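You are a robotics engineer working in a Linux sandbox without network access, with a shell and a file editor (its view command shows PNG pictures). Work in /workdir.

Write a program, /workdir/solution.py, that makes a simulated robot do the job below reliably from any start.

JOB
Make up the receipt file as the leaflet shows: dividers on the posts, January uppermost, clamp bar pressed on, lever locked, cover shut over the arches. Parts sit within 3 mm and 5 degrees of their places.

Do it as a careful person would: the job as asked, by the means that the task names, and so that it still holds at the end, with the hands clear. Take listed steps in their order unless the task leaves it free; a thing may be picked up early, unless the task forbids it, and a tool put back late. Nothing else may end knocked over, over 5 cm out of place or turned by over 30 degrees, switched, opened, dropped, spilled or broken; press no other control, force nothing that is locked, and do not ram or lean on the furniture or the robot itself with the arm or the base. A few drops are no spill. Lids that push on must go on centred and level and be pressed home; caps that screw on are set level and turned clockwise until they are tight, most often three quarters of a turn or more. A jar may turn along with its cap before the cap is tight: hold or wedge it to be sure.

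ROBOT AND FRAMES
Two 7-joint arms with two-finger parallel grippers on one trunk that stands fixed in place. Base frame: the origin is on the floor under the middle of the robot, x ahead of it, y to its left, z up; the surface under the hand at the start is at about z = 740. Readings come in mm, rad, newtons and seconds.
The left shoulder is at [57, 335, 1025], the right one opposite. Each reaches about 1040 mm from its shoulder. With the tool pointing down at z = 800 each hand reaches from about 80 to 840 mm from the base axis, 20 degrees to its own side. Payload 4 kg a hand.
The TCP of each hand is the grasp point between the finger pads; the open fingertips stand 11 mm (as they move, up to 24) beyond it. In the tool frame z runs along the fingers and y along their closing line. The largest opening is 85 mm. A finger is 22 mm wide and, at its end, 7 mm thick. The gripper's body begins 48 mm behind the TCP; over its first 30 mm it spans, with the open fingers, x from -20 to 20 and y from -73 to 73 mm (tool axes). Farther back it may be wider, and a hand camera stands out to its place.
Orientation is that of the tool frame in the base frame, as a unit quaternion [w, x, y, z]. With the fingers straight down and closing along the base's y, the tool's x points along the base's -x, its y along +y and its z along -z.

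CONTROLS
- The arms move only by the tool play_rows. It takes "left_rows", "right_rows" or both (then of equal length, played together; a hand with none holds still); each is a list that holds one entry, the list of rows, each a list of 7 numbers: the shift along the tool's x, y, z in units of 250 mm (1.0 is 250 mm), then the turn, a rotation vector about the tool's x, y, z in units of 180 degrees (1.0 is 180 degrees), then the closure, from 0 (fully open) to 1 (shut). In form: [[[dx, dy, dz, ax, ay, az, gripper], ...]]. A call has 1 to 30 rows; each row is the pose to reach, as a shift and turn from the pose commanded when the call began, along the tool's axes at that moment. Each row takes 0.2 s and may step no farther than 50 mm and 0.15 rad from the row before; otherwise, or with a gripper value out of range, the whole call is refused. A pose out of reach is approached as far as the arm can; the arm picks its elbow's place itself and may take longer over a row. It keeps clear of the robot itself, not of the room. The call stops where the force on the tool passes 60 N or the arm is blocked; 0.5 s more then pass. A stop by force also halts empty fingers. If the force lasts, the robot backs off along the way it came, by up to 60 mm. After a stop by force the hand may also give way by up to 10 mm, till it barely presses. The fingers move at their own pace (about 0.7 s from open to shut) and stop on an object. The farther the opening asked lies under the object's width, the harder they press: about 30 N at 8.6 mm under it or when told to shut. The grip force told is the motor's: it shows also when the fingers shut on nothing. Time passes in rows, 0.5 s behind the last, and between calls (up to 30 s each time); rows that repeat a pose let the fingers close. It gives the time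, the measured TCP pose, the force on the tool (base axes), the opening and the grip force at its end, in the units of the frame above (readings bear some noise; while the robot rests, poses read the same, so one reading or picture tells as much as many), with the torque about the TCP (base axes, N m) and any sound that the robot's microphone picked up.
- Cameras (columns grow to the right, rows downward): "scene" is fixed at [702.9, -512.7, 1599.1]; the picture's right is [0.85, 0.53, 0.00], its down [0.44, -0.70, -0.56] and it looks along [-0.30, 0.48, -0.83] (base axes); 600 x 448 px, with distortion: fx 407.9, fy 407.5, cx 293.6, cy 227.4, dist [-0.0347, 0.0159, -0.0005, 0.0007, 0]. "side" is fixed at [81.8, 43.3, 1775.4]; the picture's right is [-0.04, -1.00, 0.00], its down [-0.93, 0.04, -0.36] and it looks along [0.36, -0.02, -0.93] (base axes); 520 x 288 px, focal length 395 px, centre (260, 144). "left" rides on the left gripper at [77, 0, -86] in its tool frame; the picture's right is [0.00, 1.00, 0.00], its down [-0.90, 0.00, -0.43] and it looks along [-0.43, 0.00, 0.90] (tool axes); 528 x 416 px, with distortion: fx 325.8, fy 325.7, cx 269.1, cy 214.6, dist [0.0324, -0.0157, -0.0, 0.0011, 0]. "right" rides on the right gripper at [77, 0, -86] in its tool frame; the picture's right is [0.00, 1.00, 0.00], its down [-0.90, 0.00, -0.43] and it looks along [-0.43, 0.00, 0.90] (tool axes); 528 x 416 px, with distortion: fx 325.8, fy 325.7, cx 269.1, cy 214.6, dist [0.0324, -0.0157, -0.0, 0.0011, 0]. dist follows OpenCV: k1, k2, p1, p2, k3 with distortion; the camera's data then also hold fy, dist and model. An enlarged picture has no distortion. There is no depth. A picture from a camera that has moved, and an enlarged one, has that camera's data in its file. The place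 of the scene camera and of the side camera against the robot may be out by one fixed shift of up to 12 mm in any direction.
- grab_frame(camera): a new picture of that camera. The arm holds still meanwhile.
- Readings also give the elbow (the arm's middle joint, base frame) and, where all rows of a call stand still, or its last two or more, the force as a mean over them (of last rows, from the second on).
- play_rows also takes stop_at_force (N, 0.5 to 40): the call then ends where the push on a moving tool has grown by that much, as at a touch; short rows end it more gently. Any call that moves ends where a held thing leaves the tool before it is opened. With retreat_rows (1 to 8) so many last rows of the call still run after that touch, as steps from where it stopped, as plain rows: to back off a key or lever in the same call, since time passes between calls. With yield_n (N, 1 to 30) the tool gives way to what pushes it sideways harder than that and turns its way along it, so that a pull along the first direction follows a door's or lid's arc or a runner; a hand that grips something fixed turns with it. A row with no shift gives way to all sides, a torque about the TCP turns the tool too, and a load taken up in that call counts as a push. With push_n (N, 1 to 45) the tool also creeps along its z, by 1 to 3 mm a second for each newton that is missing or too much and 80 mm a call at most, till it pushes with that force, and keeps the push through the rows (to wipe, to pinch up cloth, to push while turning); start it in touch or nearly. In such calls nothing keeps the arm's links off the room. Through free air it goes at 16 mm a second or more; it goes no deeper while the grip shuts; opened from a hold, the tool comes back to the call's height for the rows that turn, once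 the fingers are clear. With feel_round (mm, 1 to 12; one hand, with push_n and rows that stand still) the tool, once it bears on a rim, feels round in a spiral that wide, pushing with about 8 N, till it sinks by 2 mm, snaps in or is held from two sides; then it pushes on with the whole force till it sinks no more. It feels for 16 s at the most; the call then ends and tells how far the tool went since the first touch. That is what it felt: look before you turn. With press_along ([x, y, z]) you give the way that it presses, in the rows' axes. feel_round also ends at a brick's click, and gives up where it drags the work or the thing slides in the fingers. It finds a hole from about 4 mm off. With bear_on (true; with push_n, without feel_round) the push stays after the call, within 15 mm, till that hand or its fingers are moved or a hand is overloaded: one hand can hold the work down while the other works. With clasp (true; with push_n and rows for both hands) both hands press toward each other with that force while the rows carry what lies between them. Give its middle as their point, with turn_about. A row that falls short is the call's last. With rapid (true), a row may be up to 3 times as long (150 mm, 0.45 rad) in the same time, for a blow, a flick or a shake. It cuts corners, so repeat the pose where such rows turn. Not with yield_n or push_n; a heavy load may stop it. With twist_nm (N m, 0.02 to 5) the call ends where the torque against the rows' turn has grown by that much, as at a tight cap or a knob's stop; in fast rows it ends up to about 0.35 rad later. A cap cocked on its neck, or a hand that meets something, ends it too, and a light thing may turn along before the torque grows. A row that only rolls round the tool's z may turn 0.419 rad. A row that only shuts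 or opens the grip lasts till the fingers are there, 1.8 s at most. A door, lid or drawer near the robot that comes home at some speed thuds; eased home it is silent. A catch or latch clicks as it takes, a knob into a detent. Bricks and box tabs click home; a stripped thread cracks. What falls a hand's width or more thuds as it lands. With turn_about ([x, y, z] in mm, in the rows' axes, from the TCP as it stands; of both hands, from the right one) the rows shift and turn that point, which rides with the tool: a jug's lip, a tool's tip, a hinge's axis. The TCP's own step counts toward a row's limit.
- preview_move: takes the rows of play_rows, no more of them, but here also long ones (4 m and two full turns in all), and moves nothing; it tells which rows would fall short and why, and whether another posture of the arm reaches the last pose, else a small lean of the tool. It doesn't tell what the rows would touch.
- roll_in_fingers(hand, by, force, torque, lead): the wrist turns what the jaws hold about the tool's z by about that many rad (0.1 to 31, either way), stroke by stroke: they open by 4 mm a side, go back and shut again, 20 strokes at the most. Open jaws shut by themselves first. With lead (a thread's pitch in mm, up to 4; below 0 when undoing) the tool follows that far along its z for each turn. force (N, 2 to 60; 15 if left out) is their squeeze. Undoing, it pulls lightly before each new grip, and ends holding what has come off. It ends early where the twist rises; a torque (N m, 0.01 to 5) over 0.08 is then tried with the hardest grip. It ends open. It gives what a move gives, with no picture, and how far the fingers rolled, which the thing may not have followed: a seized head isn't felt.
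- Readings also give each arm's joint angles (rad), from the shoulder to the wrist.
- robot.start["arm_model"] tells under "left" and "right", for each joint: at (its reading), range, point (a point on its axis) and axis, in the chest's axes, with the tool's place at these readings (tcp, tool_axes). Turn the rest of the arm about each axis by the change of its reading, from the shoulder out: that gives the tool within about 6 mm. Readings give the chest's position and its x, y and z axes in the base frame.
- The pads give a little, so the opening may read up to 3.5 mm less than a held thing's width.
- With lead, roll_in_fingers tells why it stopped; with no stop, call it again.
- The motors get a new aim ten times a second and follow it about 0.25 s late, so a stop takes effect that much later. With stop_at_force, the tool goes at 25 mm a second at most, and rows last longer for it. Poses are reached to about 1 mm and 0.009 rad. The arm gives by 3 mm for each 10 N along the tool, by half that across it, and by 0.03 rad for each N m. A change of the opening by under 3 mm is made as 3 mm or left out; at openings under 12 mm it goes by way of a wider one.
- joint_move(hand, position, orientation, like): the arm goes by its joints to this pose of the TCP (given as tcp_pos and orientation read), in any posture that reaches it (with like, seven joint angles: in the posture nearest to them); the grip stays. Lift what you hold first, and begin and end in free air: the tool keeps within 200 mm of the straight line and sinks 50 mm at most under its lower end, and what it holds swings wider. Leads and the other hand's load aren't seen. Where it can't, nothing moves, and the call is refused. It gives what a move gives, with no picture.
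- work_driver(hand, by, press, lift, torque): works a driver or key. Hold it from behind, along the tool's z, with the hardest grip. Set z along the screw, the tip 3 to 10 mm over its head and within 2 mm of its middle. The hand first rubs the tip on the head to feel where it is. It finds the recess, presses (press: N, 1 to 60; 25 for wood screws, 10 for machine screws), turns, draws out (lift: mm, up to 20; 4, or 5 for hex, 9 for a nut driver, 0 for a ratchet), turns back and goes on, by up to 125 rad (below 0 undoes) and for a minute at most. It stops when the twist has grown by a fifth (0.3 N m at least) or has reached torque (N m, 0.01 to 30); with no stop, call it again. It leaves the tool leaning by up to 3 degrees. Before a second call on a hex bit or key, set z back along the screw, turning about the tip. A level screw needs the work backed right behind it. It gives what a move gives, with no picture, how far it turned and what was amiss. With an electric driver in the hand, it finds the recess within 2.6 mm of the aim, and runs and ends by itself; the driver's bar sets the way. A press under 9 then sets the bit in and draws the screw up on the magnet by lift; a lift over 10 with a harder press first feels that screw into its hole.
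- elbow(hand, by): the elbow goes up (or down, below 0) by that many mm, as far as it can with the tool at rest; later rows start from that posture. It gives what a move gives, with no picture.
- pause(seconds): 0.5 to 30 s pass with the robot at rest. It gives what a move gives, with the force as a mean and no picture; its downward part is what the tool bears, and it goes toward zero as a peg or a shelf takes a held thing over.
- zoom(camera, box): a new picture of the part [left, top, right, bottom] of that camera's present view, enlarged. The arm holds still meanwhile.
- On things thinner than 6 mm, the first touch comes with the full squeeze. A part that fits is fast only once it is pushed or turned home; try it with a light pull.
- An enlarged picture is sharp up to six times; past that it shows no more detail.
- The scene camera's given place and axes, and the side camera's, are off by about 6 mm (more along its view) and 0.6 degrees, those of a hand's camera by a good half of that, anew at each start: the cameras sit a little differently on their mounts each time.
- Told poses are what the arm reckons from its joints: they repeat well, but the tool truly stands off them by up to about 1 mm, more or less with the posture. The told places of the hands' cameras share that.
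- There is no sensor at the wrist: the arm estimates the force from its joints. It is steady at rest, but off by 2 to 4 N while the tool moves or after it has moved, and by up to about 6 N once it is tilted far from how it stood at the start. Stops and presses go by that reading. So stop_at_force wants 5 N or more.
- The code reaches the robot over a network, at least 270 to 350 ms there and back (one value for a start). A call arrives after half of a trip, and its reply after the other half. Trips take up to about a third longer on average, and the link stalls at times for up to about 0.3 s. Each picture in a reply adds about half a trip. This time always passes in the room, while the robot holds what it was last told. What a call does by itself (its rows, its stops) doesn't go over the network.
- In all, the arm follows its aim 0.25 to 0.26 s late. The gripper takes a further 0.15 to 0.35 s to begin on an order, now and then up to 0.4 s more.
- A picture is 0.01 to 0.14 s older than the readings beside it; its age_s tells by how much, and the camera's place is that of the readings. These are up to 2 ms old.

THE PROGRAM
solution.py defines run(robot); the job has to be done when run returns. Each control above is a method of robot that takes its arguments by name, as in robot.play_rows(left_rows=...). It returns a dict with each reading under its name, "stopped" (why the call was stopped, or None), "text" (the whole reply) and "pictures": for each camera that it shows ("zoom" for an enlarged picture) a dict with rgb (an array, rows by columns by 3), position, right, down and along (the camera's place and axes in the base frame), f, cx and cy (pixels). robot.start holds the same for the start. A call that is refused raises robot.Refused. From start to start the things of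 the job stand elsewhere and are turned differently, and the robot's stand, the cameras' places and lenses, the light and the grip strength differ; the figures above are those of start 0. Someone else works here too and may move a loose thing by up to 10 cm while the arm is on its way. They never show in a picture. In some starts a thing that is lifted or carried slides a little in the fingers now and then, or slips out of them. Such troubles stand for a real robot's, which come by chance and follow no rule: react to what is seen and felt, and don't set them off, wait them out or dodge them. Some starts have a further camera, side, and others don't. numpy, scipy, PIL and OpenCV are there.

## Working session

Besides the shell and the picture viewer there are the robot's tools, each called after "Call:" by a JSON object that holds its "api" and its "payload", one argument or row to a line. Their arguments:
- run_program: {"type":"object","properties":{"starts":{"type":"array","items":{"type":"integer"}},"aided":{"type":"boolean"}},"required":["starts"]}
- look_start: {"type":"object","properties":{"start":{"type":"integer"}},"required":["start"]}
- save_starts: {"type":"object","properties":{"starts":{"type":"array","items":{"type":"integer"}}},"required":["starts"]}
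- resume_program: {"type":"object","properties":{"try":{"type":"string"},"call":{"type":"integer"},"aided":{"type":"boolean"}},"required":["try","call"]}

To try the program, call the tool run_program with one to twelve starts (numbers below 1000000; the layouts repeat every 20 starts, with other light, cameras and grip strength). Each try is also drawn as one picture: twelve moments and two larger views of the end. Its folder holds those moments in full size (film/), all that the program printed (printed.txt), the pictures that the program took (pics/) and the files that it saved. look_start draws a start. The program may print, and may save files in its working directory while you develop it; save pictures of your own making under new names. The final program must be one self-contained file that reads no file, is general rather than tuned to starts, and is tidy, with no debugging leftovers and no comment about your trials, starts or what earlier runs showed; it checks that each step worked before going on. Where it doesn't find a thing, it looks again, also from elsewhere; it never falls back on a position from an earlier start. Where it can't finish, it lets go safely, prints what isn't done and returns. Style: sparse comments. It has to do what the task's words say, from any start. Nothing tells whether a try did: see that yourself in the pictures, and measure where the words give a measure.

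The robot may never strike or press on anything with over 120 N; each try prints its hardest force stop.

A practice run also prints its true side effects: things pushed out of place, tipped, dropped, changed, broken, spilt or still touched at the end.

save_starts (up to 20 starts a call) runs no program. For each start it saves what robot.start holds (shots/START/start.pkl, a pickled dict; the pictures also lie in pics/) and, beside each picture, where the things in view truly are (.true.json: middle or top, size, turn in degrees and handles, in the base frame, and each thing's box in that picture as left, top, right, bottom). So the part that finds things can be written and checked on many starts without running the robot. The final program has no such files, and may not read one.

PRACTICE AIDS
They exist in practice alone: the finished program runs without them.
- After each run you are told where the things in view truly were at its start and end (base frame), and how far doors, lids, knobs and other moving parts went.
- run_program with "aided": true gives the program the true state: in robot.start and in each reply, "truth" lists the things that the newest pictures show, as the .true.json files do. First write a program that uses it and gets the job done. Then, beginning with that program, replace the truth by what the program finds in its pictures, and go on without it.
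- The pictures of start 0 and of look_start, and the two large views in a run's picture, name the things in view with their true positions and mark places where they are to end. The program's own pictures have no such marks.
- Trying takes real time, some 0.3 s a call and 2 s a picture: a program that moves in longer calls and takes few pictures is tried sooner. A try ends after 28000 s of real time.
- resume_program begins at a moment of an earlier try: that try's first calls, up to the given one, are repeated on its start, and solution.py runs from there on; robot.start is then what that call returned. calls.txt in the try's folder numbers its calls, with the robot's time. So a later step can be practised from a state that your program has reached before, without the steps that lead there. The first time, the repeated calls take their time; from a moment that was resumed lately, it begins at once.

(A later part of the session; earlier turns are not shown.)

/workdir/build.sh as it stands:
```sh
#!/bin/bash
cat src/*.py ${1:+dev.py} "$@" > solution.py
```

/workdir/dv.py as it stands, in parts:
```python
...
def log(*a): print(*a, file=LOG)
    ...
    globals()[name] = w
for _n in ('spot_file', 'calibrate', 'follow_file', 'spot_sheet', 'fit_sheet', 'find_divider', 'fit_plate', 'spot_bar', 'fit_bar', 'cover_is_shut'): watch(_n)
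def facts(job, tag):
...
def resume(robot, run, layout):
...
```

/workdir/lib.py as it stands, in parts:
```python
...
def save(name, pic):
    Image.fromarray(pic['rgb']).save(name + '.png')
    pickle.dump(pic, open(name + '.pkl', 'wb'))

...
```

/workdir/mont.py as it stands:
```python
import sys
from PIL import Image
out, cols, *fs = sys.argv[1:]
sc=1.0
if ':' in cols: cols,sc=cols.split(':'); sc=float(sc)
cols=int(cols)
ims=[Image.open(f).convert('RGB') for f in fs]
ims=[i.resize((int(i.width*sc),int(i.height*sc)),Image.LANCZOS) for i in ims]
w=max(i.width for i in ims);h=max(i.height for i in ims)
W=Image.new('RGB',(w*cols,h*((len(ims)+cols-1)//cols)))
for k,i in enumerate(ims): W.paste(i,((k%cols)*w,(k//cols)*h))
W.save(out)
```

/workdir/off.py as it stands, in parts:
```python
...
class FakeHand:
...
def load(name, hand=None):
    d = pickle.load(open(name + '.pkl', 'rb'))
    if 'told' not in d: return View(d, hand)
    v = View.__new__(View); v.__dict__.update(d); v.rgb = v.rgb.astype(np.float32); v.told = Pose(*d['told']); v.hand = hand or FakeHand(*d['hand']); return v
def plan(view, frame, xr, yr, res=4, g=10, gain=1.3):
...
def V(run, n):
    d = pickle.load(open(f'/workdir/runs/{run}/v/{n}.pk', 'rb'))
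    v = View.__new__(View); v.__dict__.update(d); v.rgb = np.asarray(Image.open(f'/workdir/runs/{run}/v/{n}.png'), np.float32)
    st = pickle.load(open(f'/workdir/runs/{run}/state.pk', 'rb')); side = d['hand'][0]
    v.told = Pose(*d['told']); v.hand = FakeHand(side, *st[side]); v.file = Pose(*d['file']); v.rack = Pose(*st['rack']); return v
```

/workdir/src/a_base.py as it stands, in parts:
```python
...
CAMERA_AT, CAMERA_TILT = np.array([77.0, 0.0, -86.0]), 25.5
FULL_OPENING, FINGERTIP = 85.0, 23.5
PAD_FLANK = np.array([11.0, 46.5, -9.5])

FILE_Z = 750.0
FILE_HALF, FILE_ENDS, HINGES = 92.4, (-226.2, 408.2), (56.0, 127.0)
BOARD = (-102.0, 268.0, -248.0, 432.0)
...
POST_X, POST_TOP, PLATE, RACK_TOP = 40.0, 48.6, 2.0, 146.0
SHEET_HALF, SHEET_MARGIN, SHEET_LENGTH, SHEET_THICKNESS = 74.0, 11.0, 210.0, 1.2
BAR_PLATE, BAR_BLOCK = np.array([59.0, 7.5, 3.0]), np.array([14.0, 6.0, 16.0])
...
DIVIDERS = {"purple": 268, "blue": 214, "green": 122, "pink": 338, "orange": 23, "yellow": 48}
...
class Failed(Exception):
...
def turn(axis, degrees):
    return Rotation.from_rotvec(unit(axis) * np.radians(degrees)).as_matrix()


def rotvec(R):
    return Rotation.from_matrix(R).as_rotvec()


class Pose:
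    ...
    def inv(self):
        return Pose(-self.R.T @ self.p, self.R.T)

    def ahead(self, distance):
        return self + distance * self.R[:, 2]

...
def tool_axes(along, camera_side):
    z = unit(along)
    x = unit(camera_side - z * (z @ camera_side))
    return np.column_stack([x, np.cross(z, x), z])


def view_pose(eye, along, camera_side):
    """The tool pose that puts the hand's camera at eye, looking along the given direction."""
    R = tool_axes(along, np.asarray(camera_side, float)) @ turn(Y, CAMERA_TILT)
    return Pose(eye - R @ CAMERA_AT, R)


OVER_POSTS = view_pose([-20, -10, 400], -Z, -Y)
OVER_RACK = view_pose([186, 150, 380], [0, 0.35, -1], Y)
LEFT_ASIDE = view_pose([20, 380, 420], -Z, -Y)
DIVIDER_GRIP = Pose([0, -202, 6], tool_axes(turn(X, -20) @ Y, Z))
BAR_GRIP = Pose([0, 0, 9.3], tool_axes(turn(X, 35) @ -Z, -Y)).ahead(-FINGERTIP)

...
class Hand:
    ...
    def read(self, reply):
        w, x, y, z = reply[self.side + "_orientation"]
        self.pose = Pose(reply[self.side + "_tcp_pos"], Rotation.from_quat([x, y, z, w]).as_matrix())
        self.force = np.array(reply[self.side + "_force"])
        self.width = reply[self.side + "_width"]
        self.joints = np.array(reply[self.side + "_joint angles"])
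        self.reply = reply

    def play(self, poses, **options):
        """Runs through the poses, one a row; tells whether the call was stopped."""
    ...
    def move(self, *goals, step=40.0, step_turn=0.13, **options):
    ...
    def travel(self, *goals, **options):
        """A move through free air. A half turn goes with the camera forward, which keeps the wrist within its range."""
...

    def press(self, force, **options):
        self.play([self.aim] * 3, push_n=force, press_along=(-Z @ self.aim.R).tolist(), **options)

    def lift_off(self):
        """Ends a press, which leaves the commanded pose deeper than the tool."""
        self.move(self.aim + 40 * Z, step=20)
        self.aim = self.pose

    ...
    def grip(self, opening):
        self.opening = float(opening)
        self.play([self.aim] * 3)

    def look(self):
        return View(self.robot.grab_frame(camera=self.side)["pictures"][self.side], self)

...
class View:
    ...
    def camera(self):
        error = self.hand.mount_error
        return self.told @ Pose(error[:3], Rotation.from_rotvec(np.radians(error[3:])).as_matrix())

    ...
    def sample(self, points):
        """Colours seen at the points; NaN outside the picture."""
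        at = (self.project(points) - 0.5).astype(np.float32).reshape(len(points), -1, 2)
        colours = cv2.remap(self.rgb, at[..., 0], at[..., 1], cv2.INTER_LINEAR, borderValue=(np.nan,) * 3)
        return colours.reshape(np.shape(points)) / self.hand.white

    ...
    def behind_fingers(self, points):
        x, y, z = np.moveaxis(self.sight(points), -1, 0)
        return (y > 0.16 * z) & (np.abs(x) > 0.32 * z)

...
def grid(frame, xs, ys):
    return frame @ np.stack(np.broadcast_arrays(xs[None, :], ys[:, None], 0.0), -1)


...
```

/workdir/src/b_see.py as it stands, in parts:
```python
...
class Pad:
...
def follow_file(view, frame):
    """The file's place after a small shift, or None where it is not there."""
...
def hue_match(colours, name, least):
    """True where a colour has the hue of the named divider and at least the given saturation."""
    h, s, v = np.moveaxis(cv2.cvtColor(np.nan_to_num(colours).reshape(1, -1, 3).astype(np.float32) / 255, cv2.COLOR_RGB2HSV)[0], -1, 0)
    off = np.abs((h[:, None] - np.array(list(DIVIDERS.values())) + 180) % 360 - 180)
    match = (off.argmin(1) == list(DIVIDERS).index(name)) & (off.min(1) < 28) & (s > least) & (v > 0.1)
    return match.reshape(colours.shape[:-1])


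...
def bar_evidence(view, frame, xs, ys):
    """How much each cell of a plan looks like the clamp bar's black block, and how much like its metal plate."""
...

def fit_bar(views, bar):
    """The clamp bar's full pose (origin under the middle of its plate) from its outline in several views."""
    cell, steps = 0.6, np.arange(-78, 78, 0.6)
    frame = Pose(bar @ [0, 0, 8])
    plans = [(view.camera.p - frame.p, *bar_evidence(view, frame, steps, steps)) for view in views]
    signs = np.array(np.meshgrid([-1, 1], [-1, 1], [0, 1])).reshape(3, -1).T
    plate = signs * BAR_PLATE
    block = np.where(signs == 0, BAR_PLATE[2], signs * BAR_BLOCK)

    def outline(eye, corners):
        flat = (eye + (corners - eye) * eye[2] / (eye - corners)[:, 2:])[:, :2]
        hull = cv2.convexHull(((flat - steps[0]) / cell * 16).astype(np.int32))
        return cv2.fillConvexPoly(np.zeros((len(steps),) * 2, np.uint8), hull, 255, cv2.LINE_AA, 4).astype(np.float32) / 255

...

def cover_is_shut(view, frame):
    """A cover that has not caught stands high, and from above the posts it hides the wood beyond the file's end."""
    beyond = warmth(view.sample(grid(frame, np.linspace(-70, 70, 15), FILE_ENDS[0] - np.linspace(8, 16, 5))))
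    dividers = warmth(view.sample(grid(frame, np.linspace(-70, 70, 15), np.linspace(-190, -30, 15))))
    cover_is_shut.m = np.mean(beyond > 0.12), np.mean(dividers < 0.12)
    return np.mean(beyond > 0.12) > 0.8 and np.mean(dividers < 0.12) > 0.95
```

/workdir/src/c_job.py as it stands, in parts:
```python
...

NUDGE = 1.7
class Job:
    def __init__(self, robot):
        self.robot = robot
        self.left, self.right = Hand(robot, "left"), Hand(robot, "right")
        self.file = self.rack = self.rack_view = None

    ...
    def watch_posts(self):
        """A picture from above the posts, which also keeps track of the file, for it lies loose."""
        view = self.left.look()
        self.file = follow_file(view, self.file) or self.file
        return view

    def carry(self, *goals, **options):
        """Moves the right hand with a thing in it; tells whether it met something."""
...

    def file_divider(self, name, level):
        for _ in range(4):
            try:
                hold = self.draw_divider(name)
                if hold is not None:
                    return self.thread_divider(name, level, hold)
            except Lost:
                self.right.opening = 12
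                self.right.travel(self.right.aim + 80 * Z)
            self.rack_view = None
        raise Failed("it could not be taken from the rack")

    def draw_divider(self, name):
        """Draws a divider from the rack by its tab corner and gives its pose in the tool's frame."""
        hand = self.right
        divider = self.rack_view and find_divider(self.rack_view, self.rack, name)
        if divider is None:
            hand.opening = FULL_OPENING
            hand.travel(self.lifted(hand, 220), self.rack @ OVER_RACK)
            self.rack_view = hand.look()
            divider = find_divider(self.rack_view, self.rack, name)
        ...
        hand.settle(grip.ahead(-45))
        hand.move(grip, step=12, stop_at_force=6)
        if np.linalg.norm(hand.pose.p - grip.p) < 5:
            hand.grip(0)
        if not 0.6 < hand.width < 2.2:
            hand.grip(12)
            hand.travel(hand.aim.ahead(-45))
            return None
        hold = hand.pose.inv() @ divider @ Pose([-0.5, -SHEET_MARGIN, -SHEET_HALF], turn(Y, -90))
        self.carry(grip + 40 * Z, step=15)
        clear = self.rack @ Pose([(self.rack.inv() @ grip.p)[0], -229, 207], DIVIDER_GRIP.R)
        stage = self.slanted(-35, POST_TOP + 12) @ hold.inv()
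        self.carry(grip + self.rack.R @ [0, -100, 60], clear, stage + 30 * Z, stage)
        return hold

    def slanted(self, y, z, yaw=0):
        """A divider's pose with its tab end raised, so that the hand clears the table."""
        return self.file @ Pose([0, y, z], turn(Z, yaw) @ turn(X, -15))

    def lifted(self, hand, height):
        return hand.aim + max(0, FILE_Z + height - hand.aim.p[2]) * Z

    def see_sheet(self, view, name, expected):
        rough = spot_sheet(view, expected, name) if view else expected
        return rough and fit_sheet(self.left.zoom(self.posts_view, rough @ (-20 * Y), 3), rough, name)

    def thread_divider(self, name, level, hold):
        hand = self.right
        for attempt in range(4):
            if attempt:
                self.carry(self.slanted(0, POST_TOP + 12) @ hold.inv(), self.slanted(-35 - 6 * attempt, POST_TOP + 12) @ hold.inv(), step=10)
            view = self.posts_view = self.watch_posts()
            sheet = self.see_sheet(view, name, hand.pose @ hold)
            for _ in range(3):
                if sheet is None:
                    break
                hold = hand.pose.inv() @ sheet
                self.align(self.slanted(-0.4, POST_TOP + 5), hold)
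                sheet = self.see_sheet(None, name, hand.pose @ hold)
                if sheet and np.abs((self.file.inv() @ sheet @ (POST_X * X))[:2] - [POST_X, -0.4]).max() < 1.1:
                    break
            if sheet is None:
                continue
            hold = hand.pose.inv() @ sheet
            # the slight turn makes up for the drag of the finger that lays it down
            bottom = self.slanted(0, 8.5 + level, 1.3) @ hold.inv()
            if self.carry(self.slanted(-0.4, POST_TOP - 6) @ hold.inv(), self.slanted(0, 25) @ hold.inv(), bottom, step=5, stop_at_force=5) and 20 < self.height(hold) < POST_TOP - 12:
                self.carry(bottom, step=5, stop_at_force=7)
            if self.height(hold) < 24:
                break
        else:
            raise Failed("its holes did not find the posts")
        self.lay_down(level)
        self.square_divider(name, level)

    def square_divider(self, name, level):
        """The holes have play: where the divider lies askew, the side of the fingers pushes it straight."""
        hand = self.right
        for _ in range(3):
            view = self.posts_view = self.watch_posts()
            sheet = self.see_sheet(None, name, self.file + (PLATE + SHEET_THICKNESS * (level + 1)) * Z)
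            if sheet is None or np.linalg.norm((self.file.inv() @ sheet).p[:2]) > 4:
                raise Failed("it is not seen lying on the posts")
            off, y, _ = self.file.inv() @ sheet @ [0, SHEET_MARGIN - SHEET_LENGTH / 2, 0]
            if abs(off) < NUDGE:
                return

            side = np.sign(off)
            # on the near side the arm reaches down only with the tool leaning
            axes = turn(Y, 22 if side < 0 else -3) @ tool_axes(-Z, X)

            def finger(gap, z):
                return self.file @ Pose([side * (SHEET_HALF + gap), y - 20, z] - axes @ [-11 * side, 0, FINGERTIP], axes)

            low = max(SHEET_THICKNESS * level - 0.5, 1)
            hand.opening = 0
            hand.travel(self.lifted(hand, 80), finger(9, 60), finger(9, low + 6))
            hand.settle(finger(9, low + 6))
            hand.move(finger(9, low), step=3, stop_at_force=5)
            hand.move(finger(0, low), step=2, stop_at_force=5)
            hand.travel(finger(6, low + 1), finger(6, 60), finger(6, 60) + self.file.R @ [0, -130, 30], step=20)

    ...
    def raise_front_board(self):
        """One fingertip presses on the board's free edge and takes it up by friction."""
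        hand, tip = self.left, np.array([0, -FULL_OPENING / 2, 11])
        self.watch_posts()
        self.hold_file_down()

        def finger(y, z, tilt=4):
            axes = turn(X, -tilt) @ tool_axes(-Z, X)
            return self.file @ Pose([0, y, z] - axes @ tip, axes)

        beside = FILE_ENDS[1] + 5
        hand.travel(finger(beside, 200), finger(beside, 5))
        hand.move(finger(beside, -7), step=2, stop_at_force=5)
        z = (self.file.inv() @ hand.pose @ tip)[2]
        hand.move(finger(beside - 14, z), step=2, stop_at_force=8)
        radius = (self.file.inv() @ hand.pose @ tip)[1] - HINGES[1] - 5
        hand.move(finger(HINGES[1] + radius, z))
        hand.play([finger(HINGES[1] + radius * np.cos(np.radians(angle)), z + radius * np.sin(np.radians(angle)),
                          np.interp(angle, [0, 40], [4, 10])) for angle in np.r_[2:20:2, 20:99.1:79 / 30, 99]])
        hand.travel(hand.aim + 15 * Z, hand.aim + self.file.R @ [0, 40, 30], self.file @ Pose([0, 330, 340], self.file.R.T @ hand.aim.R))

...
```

Call:
{"api": "resume_program", "payload": {
  "try": "033_start60",
  "call": 58
}}

```text
start 60: the program ran to its end; ended at 126 s after 6 calls; force stops 0; side effects: none; picture: runs/037_start60/film.png
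truly, at the start (base frame, mm): purple divider middle [535.0, 230.0, 822.0], turned -90.0 degrees; blue divider middle [601.0, 140.0, 822.0], turned -90.0 degrees; green divider middle [557.0, 200.0, 822.0], turned -90.0 degrees; pink divider middle [623.0, 110.0, 822.0], turned -90.0 degrees; orange divider middle [513.0, 260.0, 822.0], turned -90.0 degrees; yellow divider middle [579.0, 170.0, 822.0], turned -90.0 degrees; clamp bar middle [513.0, -116.0, 756.0], turned 168.0 degrees; receipt file lever middle [383.0, -6.0, 812.0], turned to 68.0 degrees (shut 0.0, open 68.0); receipt file arches middle [382.0, 23.0, 787.0], turned to 24.0 degrees (shut 0.0, open 25.0); receipt file middle [382.0, -107.0, 774.0], turned -90.0 degrees; receipt file spine middle [386.0, 70.0, 749.0], turned to 0.0 degrees (shut 90.0, open 0.0); filing board middle [465.0, 70.0, 758.0], turned -90.0 degrees; receipt file front board middle [382.0, 248.0, 749.0], turned to -0.0 degrees (shut 101.0, open 0.0); receipt file upper eyelet spring middle [384.0, 145.0, 750.0], slid to 0.0 (shut 0.0, open 2.0); receipt file lower eyelet spring middle [380.0, 145.0, 750.0], slid to -0.0 (shut 0.0, open 2.0); receipt file leaflet middle [787.0, -185.0, 873.0], turned -89.0 degrees
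truly, at the end (base frame, mm): purple divider middle [381.0, -120.0, 752.0], turned -90.0 degrees; blue divider middle [382.0, -120.0, 753.0], turned -90.0 degrees; green divider middle [555.0, 73.0, 839.0], turned -90.0 degrees; pink divider middle [623.0, 110.0, 822.0], turned -90.0 degrees; orange divider middle [513.0, 260.0, 822.0], turned -90.0 degrees; yellow divider middle [579.0, 170.0, 822.0], turned -90.0 degrees; clamp bar middle [513.0, -116.0, 756.0], turned 168.0 degrees; receipt file lever middle [383.0, -6.0, 812.0], turned to 68.0 degrees (shut 0.0, open 68.0); receipt file arches middle [382.0, 23.0, 787.0], turned to 24.0 degrees (shut 0.0, open 25.0); receipt file spine middle [385.0, 70.0, 749.0], turned to 0.0 degrees (shut 90.0, open 0.0); receipt file middle [382.0, -107.0, 774.0], turned -90.0 degrees; filing board middle [465.0, 70.0, 758.0], turned -90.0 degrees; receipt file front board middle [382.0, 248.0, 749.0], turned to -0.0 degrees (shut 101.0, open 0.0); receipt file leaflet middle [787.0, -185.0, 873.0], turned -89.0 degrees
truly, parts that move: receipt file lever turns from 0 (shut) to 68 (open) degrees: 68 at the start, 68 to 68 on the way, 68 at the end; receipt file arches turns from 0 (shut) to 25 (open) degrees: 24 at the start, 24 to 24 on the way, 24 at the end; receipt file spine turns from 90 (shut) to 0 (open) degrees: 0 at the start, 0 to 0 on the way, 0 at the end; receipt file front board turns from 101 (shut) to 0 (open) degrees: -0 at the start, -0 to -0 on the way, -0 at the end; receipt file upper eyelet spring slides from 0 (shut) to 2 (open) mm: 0 at the start, 0 to 0 on the way, 0 at the end; receipt file lower eyelet spring slides from 0 (shut) to 2 (open) mm: -0 at the start, -0 to -0 on the way, -0 at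 the end
25 [173.5, -42.4, 210.7] rv[-83.7, -83.9, -58.6]
```

```bash
cd /workdir; python3 mont.py tmp/m.png 4:0.75 runs/03{7,4,5,6}_start60/v/1.png runs/03{7,4,5,6}_start60/scene.png
```

```text
(no output)
```

View /workdir/tmp/m.png

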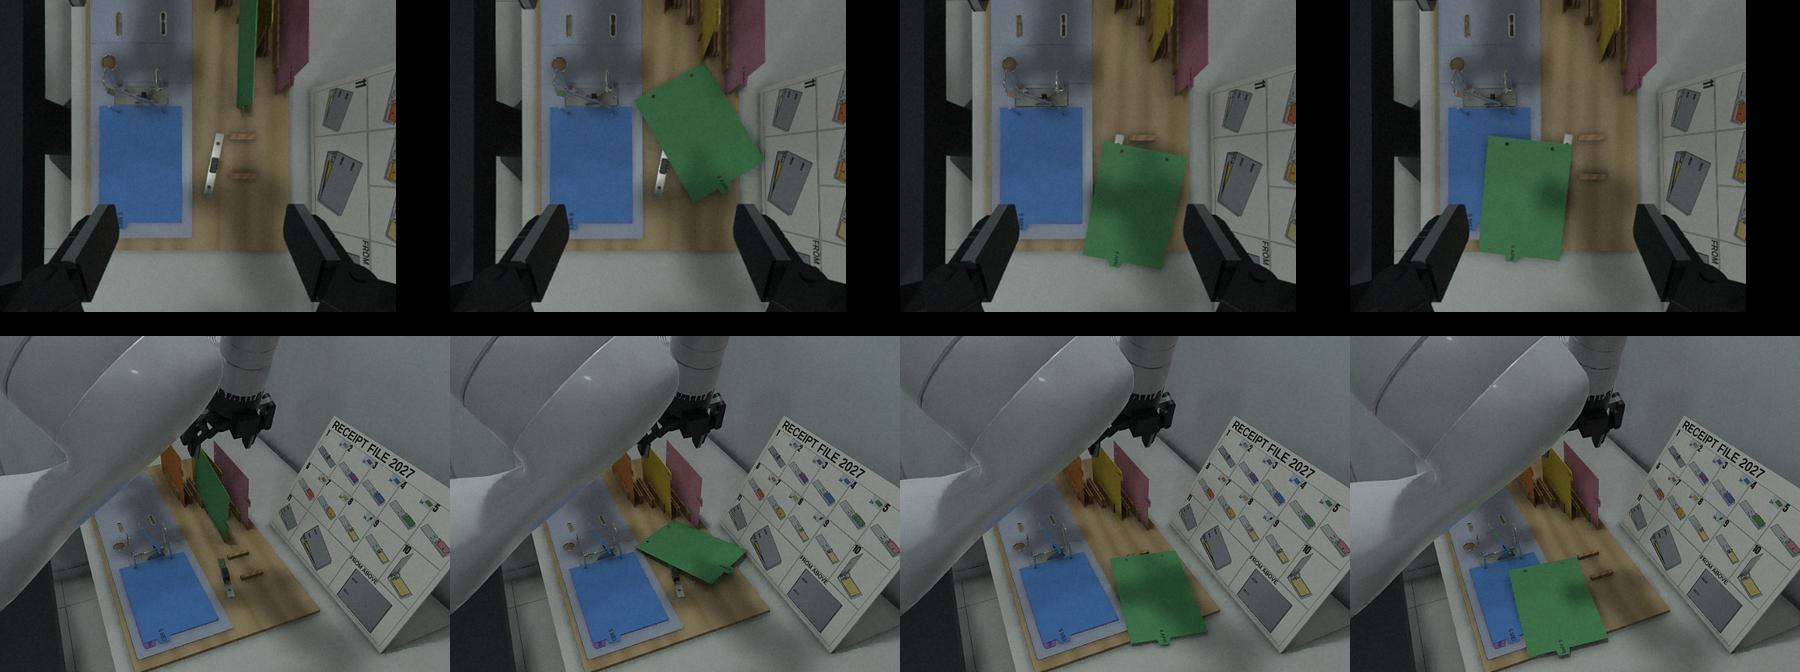

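```bash
cd /workdir
cat > t12.py <<'E'
from off import *
import re,glob
def hsv(c):
    h,s,v=np.moveaxis(cv2.cvtColor(np.nan_to_num(c).reshape(1,-1,3).astype(np.float32)/255,cv2.COLOR_RGB2HSV)[0],-1,0); return h[v>0.02],s[v>0.02]
R={}
for f in sorted(glob.glob('runs/03[03]*/log.txt')):
    run=f.split('/')[1]; L=open(f).read().split('\n')
    for i,l in enumerate(L):
        m=re.match(r'DONE file_divider (\w+)',l)
        if m:
            n=[int(re.search(r'\[(\d+)',x)[1]) for x in L[:i] if 'follow_file' in x][-1]; v=V(run,n)
            for k,xs,ys in ((m[1],(-65,65),(-170,-20)),('wood',(105,140),(-20,20)),('cover',(-80,80),(100,125))):
                h,s=hsv(v.sample(grid(v.file+4*Z,np.linspace(*xs,30),np.linspace(*ys,30))))
                R.setdefault(k,[]).append((np.median(h),*np.percentile(s,[5,50,95])))
for k,r in R.items():
    r=np.array(r); print(k,'hue',r[:,0].min().round(),r[:,0].max().round(),'s5 min',r[:,1].min().round(2),'s50',r[:,2].min().round(2),r[:,2].max().round(2),'s95 max',r[:,3].max().round(2))
v=V('033_start60',49 if 0 else 48)
ims=[]
for f in ['runs/033_start60/log.txt']:
    L=open(f).read().split('\n')
    for i,l in enumerate(L):
        if l.startswith('DONE file_divider'):
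            n=[int(re.search(r'\[(\d+)',x)[1]) for x in L[:i] if 'follow_file' in x][-1]; v=V('033_start60',n)
            ims.append(plan(v,v.file+5*Z,(-90,90),(-225,-185),res=5))
Image.fromarray(np.vstack(ims[::1])).resize((900,1200)).crop((0,0,900,1200)).resize((600,800)).save('tmp/m.png')
E
python3 t12.py
```

```text
purple hue 265.0 269.0 s5 min 0.37 s50 0.39 0.41 s95 max 0.43
wood hue 33.0 39.0 s5 min 0.33 s50 0.36 0.39 s95 max 0.44
cover hue 212.0 246.0 s5 min 0.04 s50 0.06 0.11 s95 max 0.13
blue hue 213.0 215.0 s5 min 0.51 s50 0.53 0.56 s95 max 0.59
green hue 125.0 129.0 s5 min 0.36 s50 0.38 0.41 s95 max 0.43
pink hue 340.0 345.0 s5 min 0.31 s50 0.31 0.35 s95 max 0.36
orange hue 25.0 27.0 s5 min 0.67 s50 0.69 0.71 s95 max 0.73
yellow hue 46.0 50.0 s5 min 0.64 s50 0.66 0.68 s95 max 0.71
```

View /workdir/tmp/m.png

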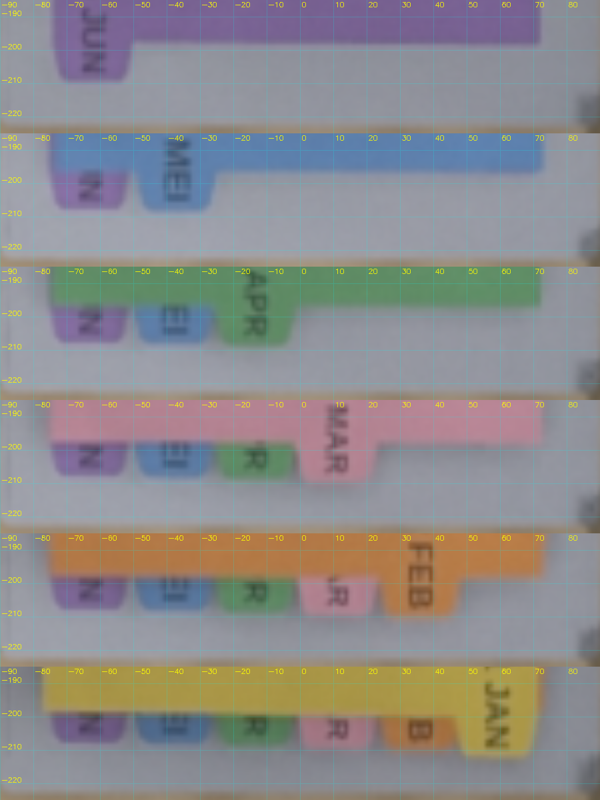

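```bash
cd /workdir; python3 - <<'E'
s=open('src/b_see.py').read()
a=s.index("def fit_bar(views, bar):"); b=s.index("def cover_is_shut")
s=s[:a]+'''def outline(eye, corners, steps):
    """The patch of a level plan, with these steps along both sides, that a convex body hides from the eye."""
    flat = (eye + (corners - eye) * eye[2] / (eye - corners)[:, 2:])[:, :2]
    hull = cv2.convexHull(((flat - steps[0]) / (steps[1] - steps[0]) * 16).astype(np.int32))
    return cv2.fillConvexPoly(np.zeros((len(steps),) * 2, np.uint8), hull, 255, cv2.LINE_AA, 4).astype(np.float32) / 255


def free_pose(values):
    x, y, z, yaw, pitch, roll = values
    return Pose([x, y, z], turn(Z, yaw) @ turn(Y, pitch) @ turn(X, roll))


def descend(mismatch, start, size, calls):
    simplex = np.vstack([start, start + size * np.diag([1, 1, 1.5, 1, 1.5, 3])])
    return minimize(lambda values: mismatch(free_pose(values)), start, method="Nelder-Mead",
                    options={"initial_simplex": simplex, "maxfev": calls})


def fit_bar(views, bar):
    """The clamp bar's full pose (origin under the middle of its plate) from its outline in several views."""
    cell, steps = 0.6, np.arange(-78, 78, 0.6)
    frame = Pose(bar @ [0, 0, 8])
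    plans = [(view.camera.p - frame.p, *bar_evidence(view, frame, steps, steps)) for view in views]
    signs = np.array(np.meshgrid([-1, 1], [-1, 1], [0, 1])).reshape(3, -1).T
    plate = signs * BAR_PLATE
    block = np.where(signs == 0, BAR_PLATE[2], signs * BAR_BLOCK)

    def mismatch(middle):
        pose, total = middle.ahead(-9.5), 0
        corners = pose @ plate
        # only the plate's uppermost face shows grey: the others mirror what the bar lies on
        axis = 1 + np.abs(pose.R[2, 1:]).argmax()
        face = corners[(signs[:, axis] > 0) == (pose.R[2, axis] > 0)]
        for eye, dark, metal in plans:
            black = outline(eye, pose @ block, steps)
            if (eye - pose.p) @ pose.R[:, 2] < 0:
                black *= 1 - outline(eye, corners, steps)
            total += np.vdot(black, 0.5 - dark) + 0.5 * np.vdot(outline(eye, face, steps) * (1 - black), 0.4 - metal)
        return total * cell ** 2 / len(plans)

    tries = [descend(mismatch, np.array([0, 0, 0, bar.yaw(), 0, roll]), 4, 220) for roll in (-90, -35, 0, 35, 90)]
    best = descend(mismatch, min(tries, key=lambda result: result.fun).x, 2, 300)
    fit_bar.score = round(best.fun), [round(t.fun) for t in tries]
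    return frame @ free_pose(best.x).ahead(-9.5) if best.fun < -70 else None


def tab_place(name):
    return (list(DIVIDERS).index(name) - 2.5) * SHEET_HALF / 3


def find_lying(view, frame, name):
    """The pose of a divider that lies face up on the board, from its outline."""
    cell, steps = 1.2, np.arange(-330, 330, 1.2)
    plane = Pose(frame @ [90, -100, 8])
    points = grid(plane, steps, steps)
    colours = view.sample(points)
    own = hue_match(colours, name, 0.55 if name in ("orange", "yellow") else 0.22)
    patches = cv2.findContours(cv2.morphologyEx(own.astype(np.uint8), cv2.MORPH_OPEN, np.ones((7, 7))), cv2.RETR_EXTERNAL, cv2.CHAIN_APPROX_SIMPLE)[0]
    if not patches:
        return None
    (x, y), (width, length), angle = cv2.minAreaRect(max(patches, key=cv2.contourArea))
    yaw = (angle + 90 * (width > length) + 90) % 180 - 90
    against = ((0.5 - own) * (np.isfinite(colours[..., 0]) & ~view.behind_fingers(points))).astype(np.float32)
    eye, signs = view.camera.p - plane.p, np.array([[-1, -1, 0], [-1, 1, 0], [1, 1, 0], [1, -1, 0]])
    body = signs * [SHEET_HALF, SHEET_LENGTH / 2, 0]
    tab = signs * [10, TAB / 2, 0] + [tab_place(name), -(SHEET_LENGTH + TAB) / 2, 0]

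    def mismatch(pose, corners=body):
        return np.vdot(outline(eye, pose @ corners, steps), against) * cell ** 2

    best = descend(mismatch, np.array([steps[0] + x * cell, steps[0] + y * cell, 0, yaw, 0, 0]), 3, 300)
    best = descend(mismatch, best.x, 1.5, 300)
    pose = free_pose(best.x)
    tabs = [mismatch(pose, tab * flip) for flip in ([1, 1, 1], [-1, 1, 1], [1, -1, 1], [-1, -1, 1])]
    find_lying.m = round(best.fun / SHEET_HALF / SHEET_LENGTH, 3), np.round(tabs)
    if best.fun > -0.85 * SHEET_HALF * SHEET_LENGTH or pose.R[2, 2] < 0.9 or abs(pose.p[2]) > 35 or tabs[0] > min(tabs) + 60:
        return None
    return plane @ pose @ Pose((SHEET_LENGTH / 2 - SHEET_MARGIN) * Y)


'''+s[b:]
open('src/b_see.py','w').write(s)
s=open('src/a_base.py').read()
s=s.replace("SHEET_HALF, SHEET_MARGIN, SHEET_LENGTH, SHEET_THICKNESS = 74.0, 11.0, 210.0, 1.2","SHEET_HALF, SHEET_MARGIN, SHEET_LENGTH, SHEET_THICKNESS, TAB = 74.0, 11.0, 210.0, 1.2, 12.0")
s=s.replace("FILE_Z = 750.0","TABLE_Z, FILE_Z = 740.0, 750.0")
s=s.replace("BAR_GRIP =","SHEET_IN_RACK = Pose([-0.5, -SHEET_MARGIN, -SHEET_HALF], turn(Y, -90))\nBAR_GRIP =")
open('src/a_base.py','w').write(s)
s=open('dv.py').read()
s=s.replace("'fit_bar', 'cover_is_shut')","'fit_bar', 'cover_is_shut', 'find_lying')")
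open('dv.py','w').write(s)
E
cat > t13.py <<'E'
from off import *
for r,c in (('034',(579,-59,759,30)),('035',(546,-194,757,-11)),('036',(443,-179,759,-7)),('037',None)):
    v=V.__globals__['View'].__new__(View); d=pickle.load(open(f'runs/{r}_start60/v/1.pk','rb')); v.__dict__.update(d); v.rgb=np.asarray(Image.open(f'runs/{r}_start60/v/1.png'),np.float32); v.told=Pose(*d['told']); v.hand=FakeHand(*d['hand']); F=Pose(*d['file'])
    for name in ('green','blue','orange','pink'):
        t=time.time(); find_lying.m=None; S=find_lying(v,F,name); print(r,name,S and ((S@[0,-100,0]).round(1),np.degrees(rotvec(S.R)).round(1)),c if name=='green' else '',find_lying.m,round(time.time()-t,1))
E
python3 t13.py
```

```text
034 green (array([579.3, -57.8, 754.2]), array([-4.3,  4.1, 29.5])) (579, -59, 759, 30) (np.float64(-0.964), array([-126.,  115.,  103.,  104.], dtype=float32)) 0.2
034 blue (array([ 381.5, -120.4,  751. ]), array([ 1.1,  0.3, -0.1]))  (np.float64(-0.929), array([-43., 100., 104., 100.], dtype=float32)) 0.1
034 orange None  None 0.1
034 pink None  (np.float64(0.007), array([35., 35.,  0., 21.], dtype=float32)) 0.1
035 green (array([ 546.8, -194.2,  751.4]), array([  6.2,   1.3, -11. ])) (546, -194, 757, -11) (np.float64(-0.956), array([-116.,   94.,  107.,  112.], dtype=float32)) 0.1
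035 blue (array([ 382. , -119.5,  753.7]), array([0.4, 0. , 0.1]))  (np.float64(-0.931), array([-36., 104., 116., 124.], dtype=float32)) 0.1
035 orange None  None 0.1
035 pink None  (np.float64(0.004), array([ -9.,  27., -18., -18.], dtype=float32)) 0.1
036 green (array([ 442.5, -180. ,  750.5]), array([ 3.5, -1.7, -6.5])) (443, -179, 759, -7) (np.float64(-0.96), array([-116.,  104.,  121.,  103.], dtype=float32)) 0.1
036 blue None  (np.float64(-0.349), array([  0., -46.,  66.,  40.], dtype=float32)) 0.2
036 orange None  None 0.1
036 pink None  (np.float64(-0.192), array([  0.,   0., -30., -30.], dtype=float32)) 0.2
037 green None None (np.float64(0.005), array([-20.,  -8.,  14.,  14.], dtype=float32)) 0.2
037 blue (array([ 381.6, -120.2,  752.2]), array([0.4, 1.2, 0. ]))  (np.float64(-0.934), array([-27., 107., 114., 113.], dtype=float32)) 0.1
037 orange None  None 0.1
037 pink None  (np.float64(0.008), array([ 37., -34., -22.,  -5.], dtype=float32)) 0.2
```

```bash
cd /workdir; python3 - <<'E'
s=open('src/c_job.py').read()
a=s.index("    def file_divider(self, name, level):"); b=s.index("    def draw_divider")
s=s[:a]+'''    def file_divider(self, name, level):
        hand, lying = self.right, None
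        for _ in range(10):
            try:
                hold = self.draw_divider(name) if lying is None else self.gather_divider(name, lying)
                if hold is not None:
                    return self.thread_divider(name, level, hold)
            except Lost:
                hand.opening = 12
                hand.travel(hand.aim.ahead(-40), hand.aim.ahead(-40) + 60 * Z)
            hand.opening = FULL_OPENING
            hand.travel(self.lifted(hand, 220), self.file @ OVER_BOARD)
            lying, self.rack_view = find_lying(hand.look(), self.file, name), None
            if lying and np.all(np.abs((self.file.inv() @ lying).p) < [4, 4, 28]):
                return self.square_divider(name, level)
        raise Failed("it could not be taken up")

'''+s[b:]
s=s.replace("hold = hand.pose.inv() @ divider @ Pose([-0.5, -SHEET_MARGIN, -SHEET_HALF], turn(Y, -90))","hold = hand.pose.inv() @ divider @ SHEET_IN_RACK")
a=s.index("    def slanted(")
s=s[:a]+'''    def gather_divider(self, name, sheet):
        """Takes up a divider that has fallen flat, once its tab end juts out over the end of the wooden board."""
        left, hand = self.left, self.right
        place = self.rack.inv() @ sheet
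        beside = (place @ (-100 * Y))[0] > 135
        # beside the file, the leaflet leaves no room at the divider's corner until that is raised high
        x, yaw, lean, tilt = (25, 0, -12, 35) if beside else (62, 20, 10, 18)
        edge = np.array([x, SHEET_MARGIN - SHEET_LENGTH, 0])
        if abs(x - tab_place(name)) < 30:
            edge = np.array([tab_place(name), edge[1] - TAB, 0])
        goal = Pose([170 * beside, BOARD[2] - 15 - edge[1], 0])
        if np.any(np.abs(place @ edge - goal @ edge)[:2] > [10, 5]) or abs(place.yaw()) > 7:
            return self.drag_divider(sheet, self.rack @ goal)
        flat = Pose(sheet @ (SHEET_MARGIN * Y), turn(Z, sheet.yaw()))

        def ramp(point, overlap, pitch):
            axes = flat.R @ turn(Z, yaw) @ tool_axes(turn(X, -pitch) @ Y, X)
            return Pose(point - axes @ [0, 30, 19 - overlap], axes)

        under = ramp(np.r_[(sheet @ edge)[:2], FILE_Z], 7, 50)
        outside = under + flat.R @ turn(Z, yaw) @ (-18 * Y)
        hand.opening = 60
        hand.travel(outside + 120 * Z, outside + 8 * Z)
        pin = flat @ Pose(-6 * Y, tool_axes(turn(X, lean) @ -Z, -Y)).ahead(-OPEN_FINGERTIP)
        left.travel(pin + 160 * Z, pin + 25 * Z)
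        left.move(pin + -25 * Z, step=3, stop_at_force=5)
        left.press(6, bear_on=True)
        flat.p[2] = left.pose.ahead(OPEN_FINGERTIP).p[2] - 2

        def raised(angle):
            return flat @ Pose(R=turn(X, -angle)) @ Pose(-SHEET_MARGIN * Y)

        hand.move(outside + -6 * Z, step=2, stop_at_force=5)
        hand.move(under + (hand.pose.p[2] + 1 - under.p[2]) * Z, step=2, stop_at_force=5)
        hand.travel(ramp(raised(4) @ edge, 8, 48), ramp(raised(tilt - 8) @ edge, 18, tilt + 8),
                    raised(tilt) @ SHEET_IN_RACK.inv() @ DIVIDER_GRIP, step=5, step_turn=0.05)
        hand.grip(0)
        left.lift_off()
        left.travel(self.lifted(left, 200), self.file @ OVER_POSTS)
        hold = hand.pose.inv() @ raised(tilt)
        stage = self.slanted(-35, POST_TOP + 12) @ hold.inv()
        self.carry(hand.aim + 50 * Z, stage + 30 * Z, stage, step=20)
        return hold

    def drag_divider(self, sheet, goal):
        hand = self.right
        fingers = Pose(-150 * Y, tool_axes(turn(X, 20) @ -Z, Y)).ahead(-OPEN_FINGERTIP)
        hand.travel(sheet @ fingers + 150 * Z, sheet @ fingers + 25 * Z)
        hand.move(sheet @ fingers + -20 * Z, step=3, stop_at_force=5)
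        end = goal @ fingers
        end.p[2] = hand.aim.p[2]
        # a straight pull at the end leaves the dividers beneath in line
        hand.press(5, end + goal.R @ (8 * Y), end)
        hand.lift_off()

'''+s[a:]
s=s.replace("NUDGE = 1.7\n","").replace("abs(off) < NUDGE","abs(off) < 1.7")
s=s.replace("self.file = self.rack = self.rack_view = None","self.file = self.rack = self.rack_view = self.posts_view = None")
s=s.replace("            view = self.posts_view = self.watch_posts()\n            sheet = self.see_sheet(None","            self.watch_posts()\n            sheet = self.see_sheet(None")
s=s.replace("view = self.posts_view = self.watch_posts()","view = self.watch_posts()")
s=s.replace("""        view = self.left.look()
        self.file = follow_file(view, self.file) or self.file
        return view
""","""        self.posts_view = self.left.look()
        self.file = follow_file(self.posts_view, self.file) or self.file
        return self.posts_view
""")
s=s.replace("np.array([0, -FULL_OPENING / 2, 11])","np.array([0, -FULL_OPENING / 2, OPEN_FINGERTIP])")
open('src/c_job.py','w').write(s)
s=open('src/a_base.py').read()
s=s.replace("FULL_OPENING, FINGERTIP = 85.0, 23.5","FULL_OPENING, FINGERTIP, OPEN_FINGERTIP = 85.0, 23.5, 11.0")
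s=s.replace("TABLE_Z, FILE_Z = 740.0, 750.0","FILE_Z = 750.0")
s=s.replace("LEFT_ASIDE =","OVER_BOARD = view_pose([90, -170, 440], -Z, Y)\nLEFT_ASIDE =")
s=s.replace("""    def press(self, force, **options):
        self.play([self.aim] * 3, push_n=force, press_along=(-Z @ self.aim.R).tolist(), **options)
""","""    def press(self, force, *way, **options):
        self.move(self.aim, self.aim, *way, step=6, push_n=force, press_along=(-Z @ self.aim.R).tolist(), **options)
""")
open('src/a_base.py','w').write(s)
E
cat > r4.py <<'E'

def run(robot):
    job = resume(robot, '033_start60', 0); hand = job.right
    job.file = job.rack
    real = job.draw_divider; calls = []
    def first(name):
        calls.append(1)
        return real(name) if len(calls) > 1 else None
    job.draw_divider = first
    try: job.file_divider('green', 2)
    except Failed as e: print('FAILED', e)
E
./build.sh dv.py r4.py; tail -4 runs/034_start60/calls.txt
```

```text
61 121.9 s play_rows
62 125.2 s play_rows
63 125.6 s grab_frame
64 126.1 s grab_frame
```

Call:
{"api": "resume_program", "payload": {
  "try": "034_start60",
  "call": 64
}}

```text
start 60: the program ran to its end; ended at 253 s after 57 calls; force stops 0; side effects: none; picture: runs/038_start60/film.png
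truly, at the start (base frame, mm): purple divider middle [535.0, 230.0, 822.0], turned -90.0 degrees; blue divider middle [601.0, 140.0, 822.0], turned -90.0 degrees; green divider middle [557.0, 200.0, 822.0], turned -90.0 degrees; pink divider middle [623.0, 110.0, 822.0], turned -90.0 degrees; orange divider middle [513.0, 260.0, 822.0], turned -90.0 degrees; yellow divider middle [579.0, 170.0, 822.0], turned -90.0 degrees; clamp bar middle [513.0, -116.0, 756.0], turned 168.0 degrees; receipt file lever middle [383.0, -6.0, 812.0], turned to 68.0 degrees (shut 0.0, open 68.0); receipt file arches middle [382.0, 23.0, 787.0], turned to 24.0 degrees (shut 0.0, open 25.0); receipt file middle [382.0, -107.0, 774.0], turned -90.0 degrees; receipt file spine middle [386.0, 70.0, 749.0], turned to 0.0 degrees (shut 90.0, open 0.0); filing board middle [465.0, 70.0, 758.0], turned -90.0 degrees; receipt file front board middle [382.0, 248.0, 749.0], turned to -0.0 degrees (shut 101.0, open 0.0); receipt file upper eyelet spring middle [384.0, 145.0, 750.0], slid to 0.0 (shut 0.0, open 2.0); receipt file lower eyelet spring middle [380.0, 145.0, 750.0], slid to -0.0 (shut 0.0, open 2.0); receipt file leaflet middle [787.0, -185.0, 873.0], turned -89.0 degrees
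truly, at the end (base frame, mm): purple divider middle [381.0, -121.0, 752.0], turned -90.0 degrees; blue divider middle [382.0, -120.0, 753.0], turned -90.0 degrees; green divider middle [543.0, -183.0, 759.0], turned -79.0 degrees; pink divider middle [627.0, 110.0, 822.0], turned -90.0 degrees; orange divider middle [515.0, 260.0, 822.0], turned -90.0 degrees; yellow divider middle [578.0, 170.0, 822.0], turned -90.0 degrees; clamp bar middle [512.0, -117.0, 756.0], turned 168.0 degrees; receipt file lever middle [383.0, -6.0, 812.0], turned to 68.0 degrees (shut 0.0, open 68.0); receipt file arches middle [382.0, 23.0, 787.0], turned to 24.0 degrees (shut 0.0, open 25.0); receipt file spine middle [385.0, 70.0, 749.0], turned to 0.0 degrees (shut 90.0, open 0.0); receipt file middle [382.0, -107.0, 774.0], turned -90.0 degrees; filing board middle [465.0, 70.0, 758.0], turned -90.0 degrees; receipt file front board middle [382.0, 248.0, 749.0], turned to -0.0 degrees (shut 101.0, open 0.0); receipt file leaflet middle [787.0, -185.0, 873.0], turned -89.0 degrees
truly, parts that move: receipt file lever turns from 0 (shut) to 68 (open) degrees: 68 at the start, 68 to 68 on the way, 68 at the end; receipt file arches turns from 0 (shut) to 25 (open) degrees: 24 at the start, 24 to 24 on the way, 24 at the end; receipt file spine turns from 90 (shut) to 0 (open) degrees: 0 at the start, 0 to 0 on the way, 0 at the end; receipt file front board turns from 101 (shut) to 0 (open) degrees: -0 at the start, -0 to -0 on the way, -0 at the end; receipt file upper eyelet spring slides from 0 (shut) to 2 (open) mm: 0 at the start, 0 to 0 on the way, 0 at the end; receipt file lower eyelet spring slides from 0 (shut) to 2 (open) mm: -0 at the start, -0 to -0 on the way, -0 at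 the end
FAILED it could not be taken up
```

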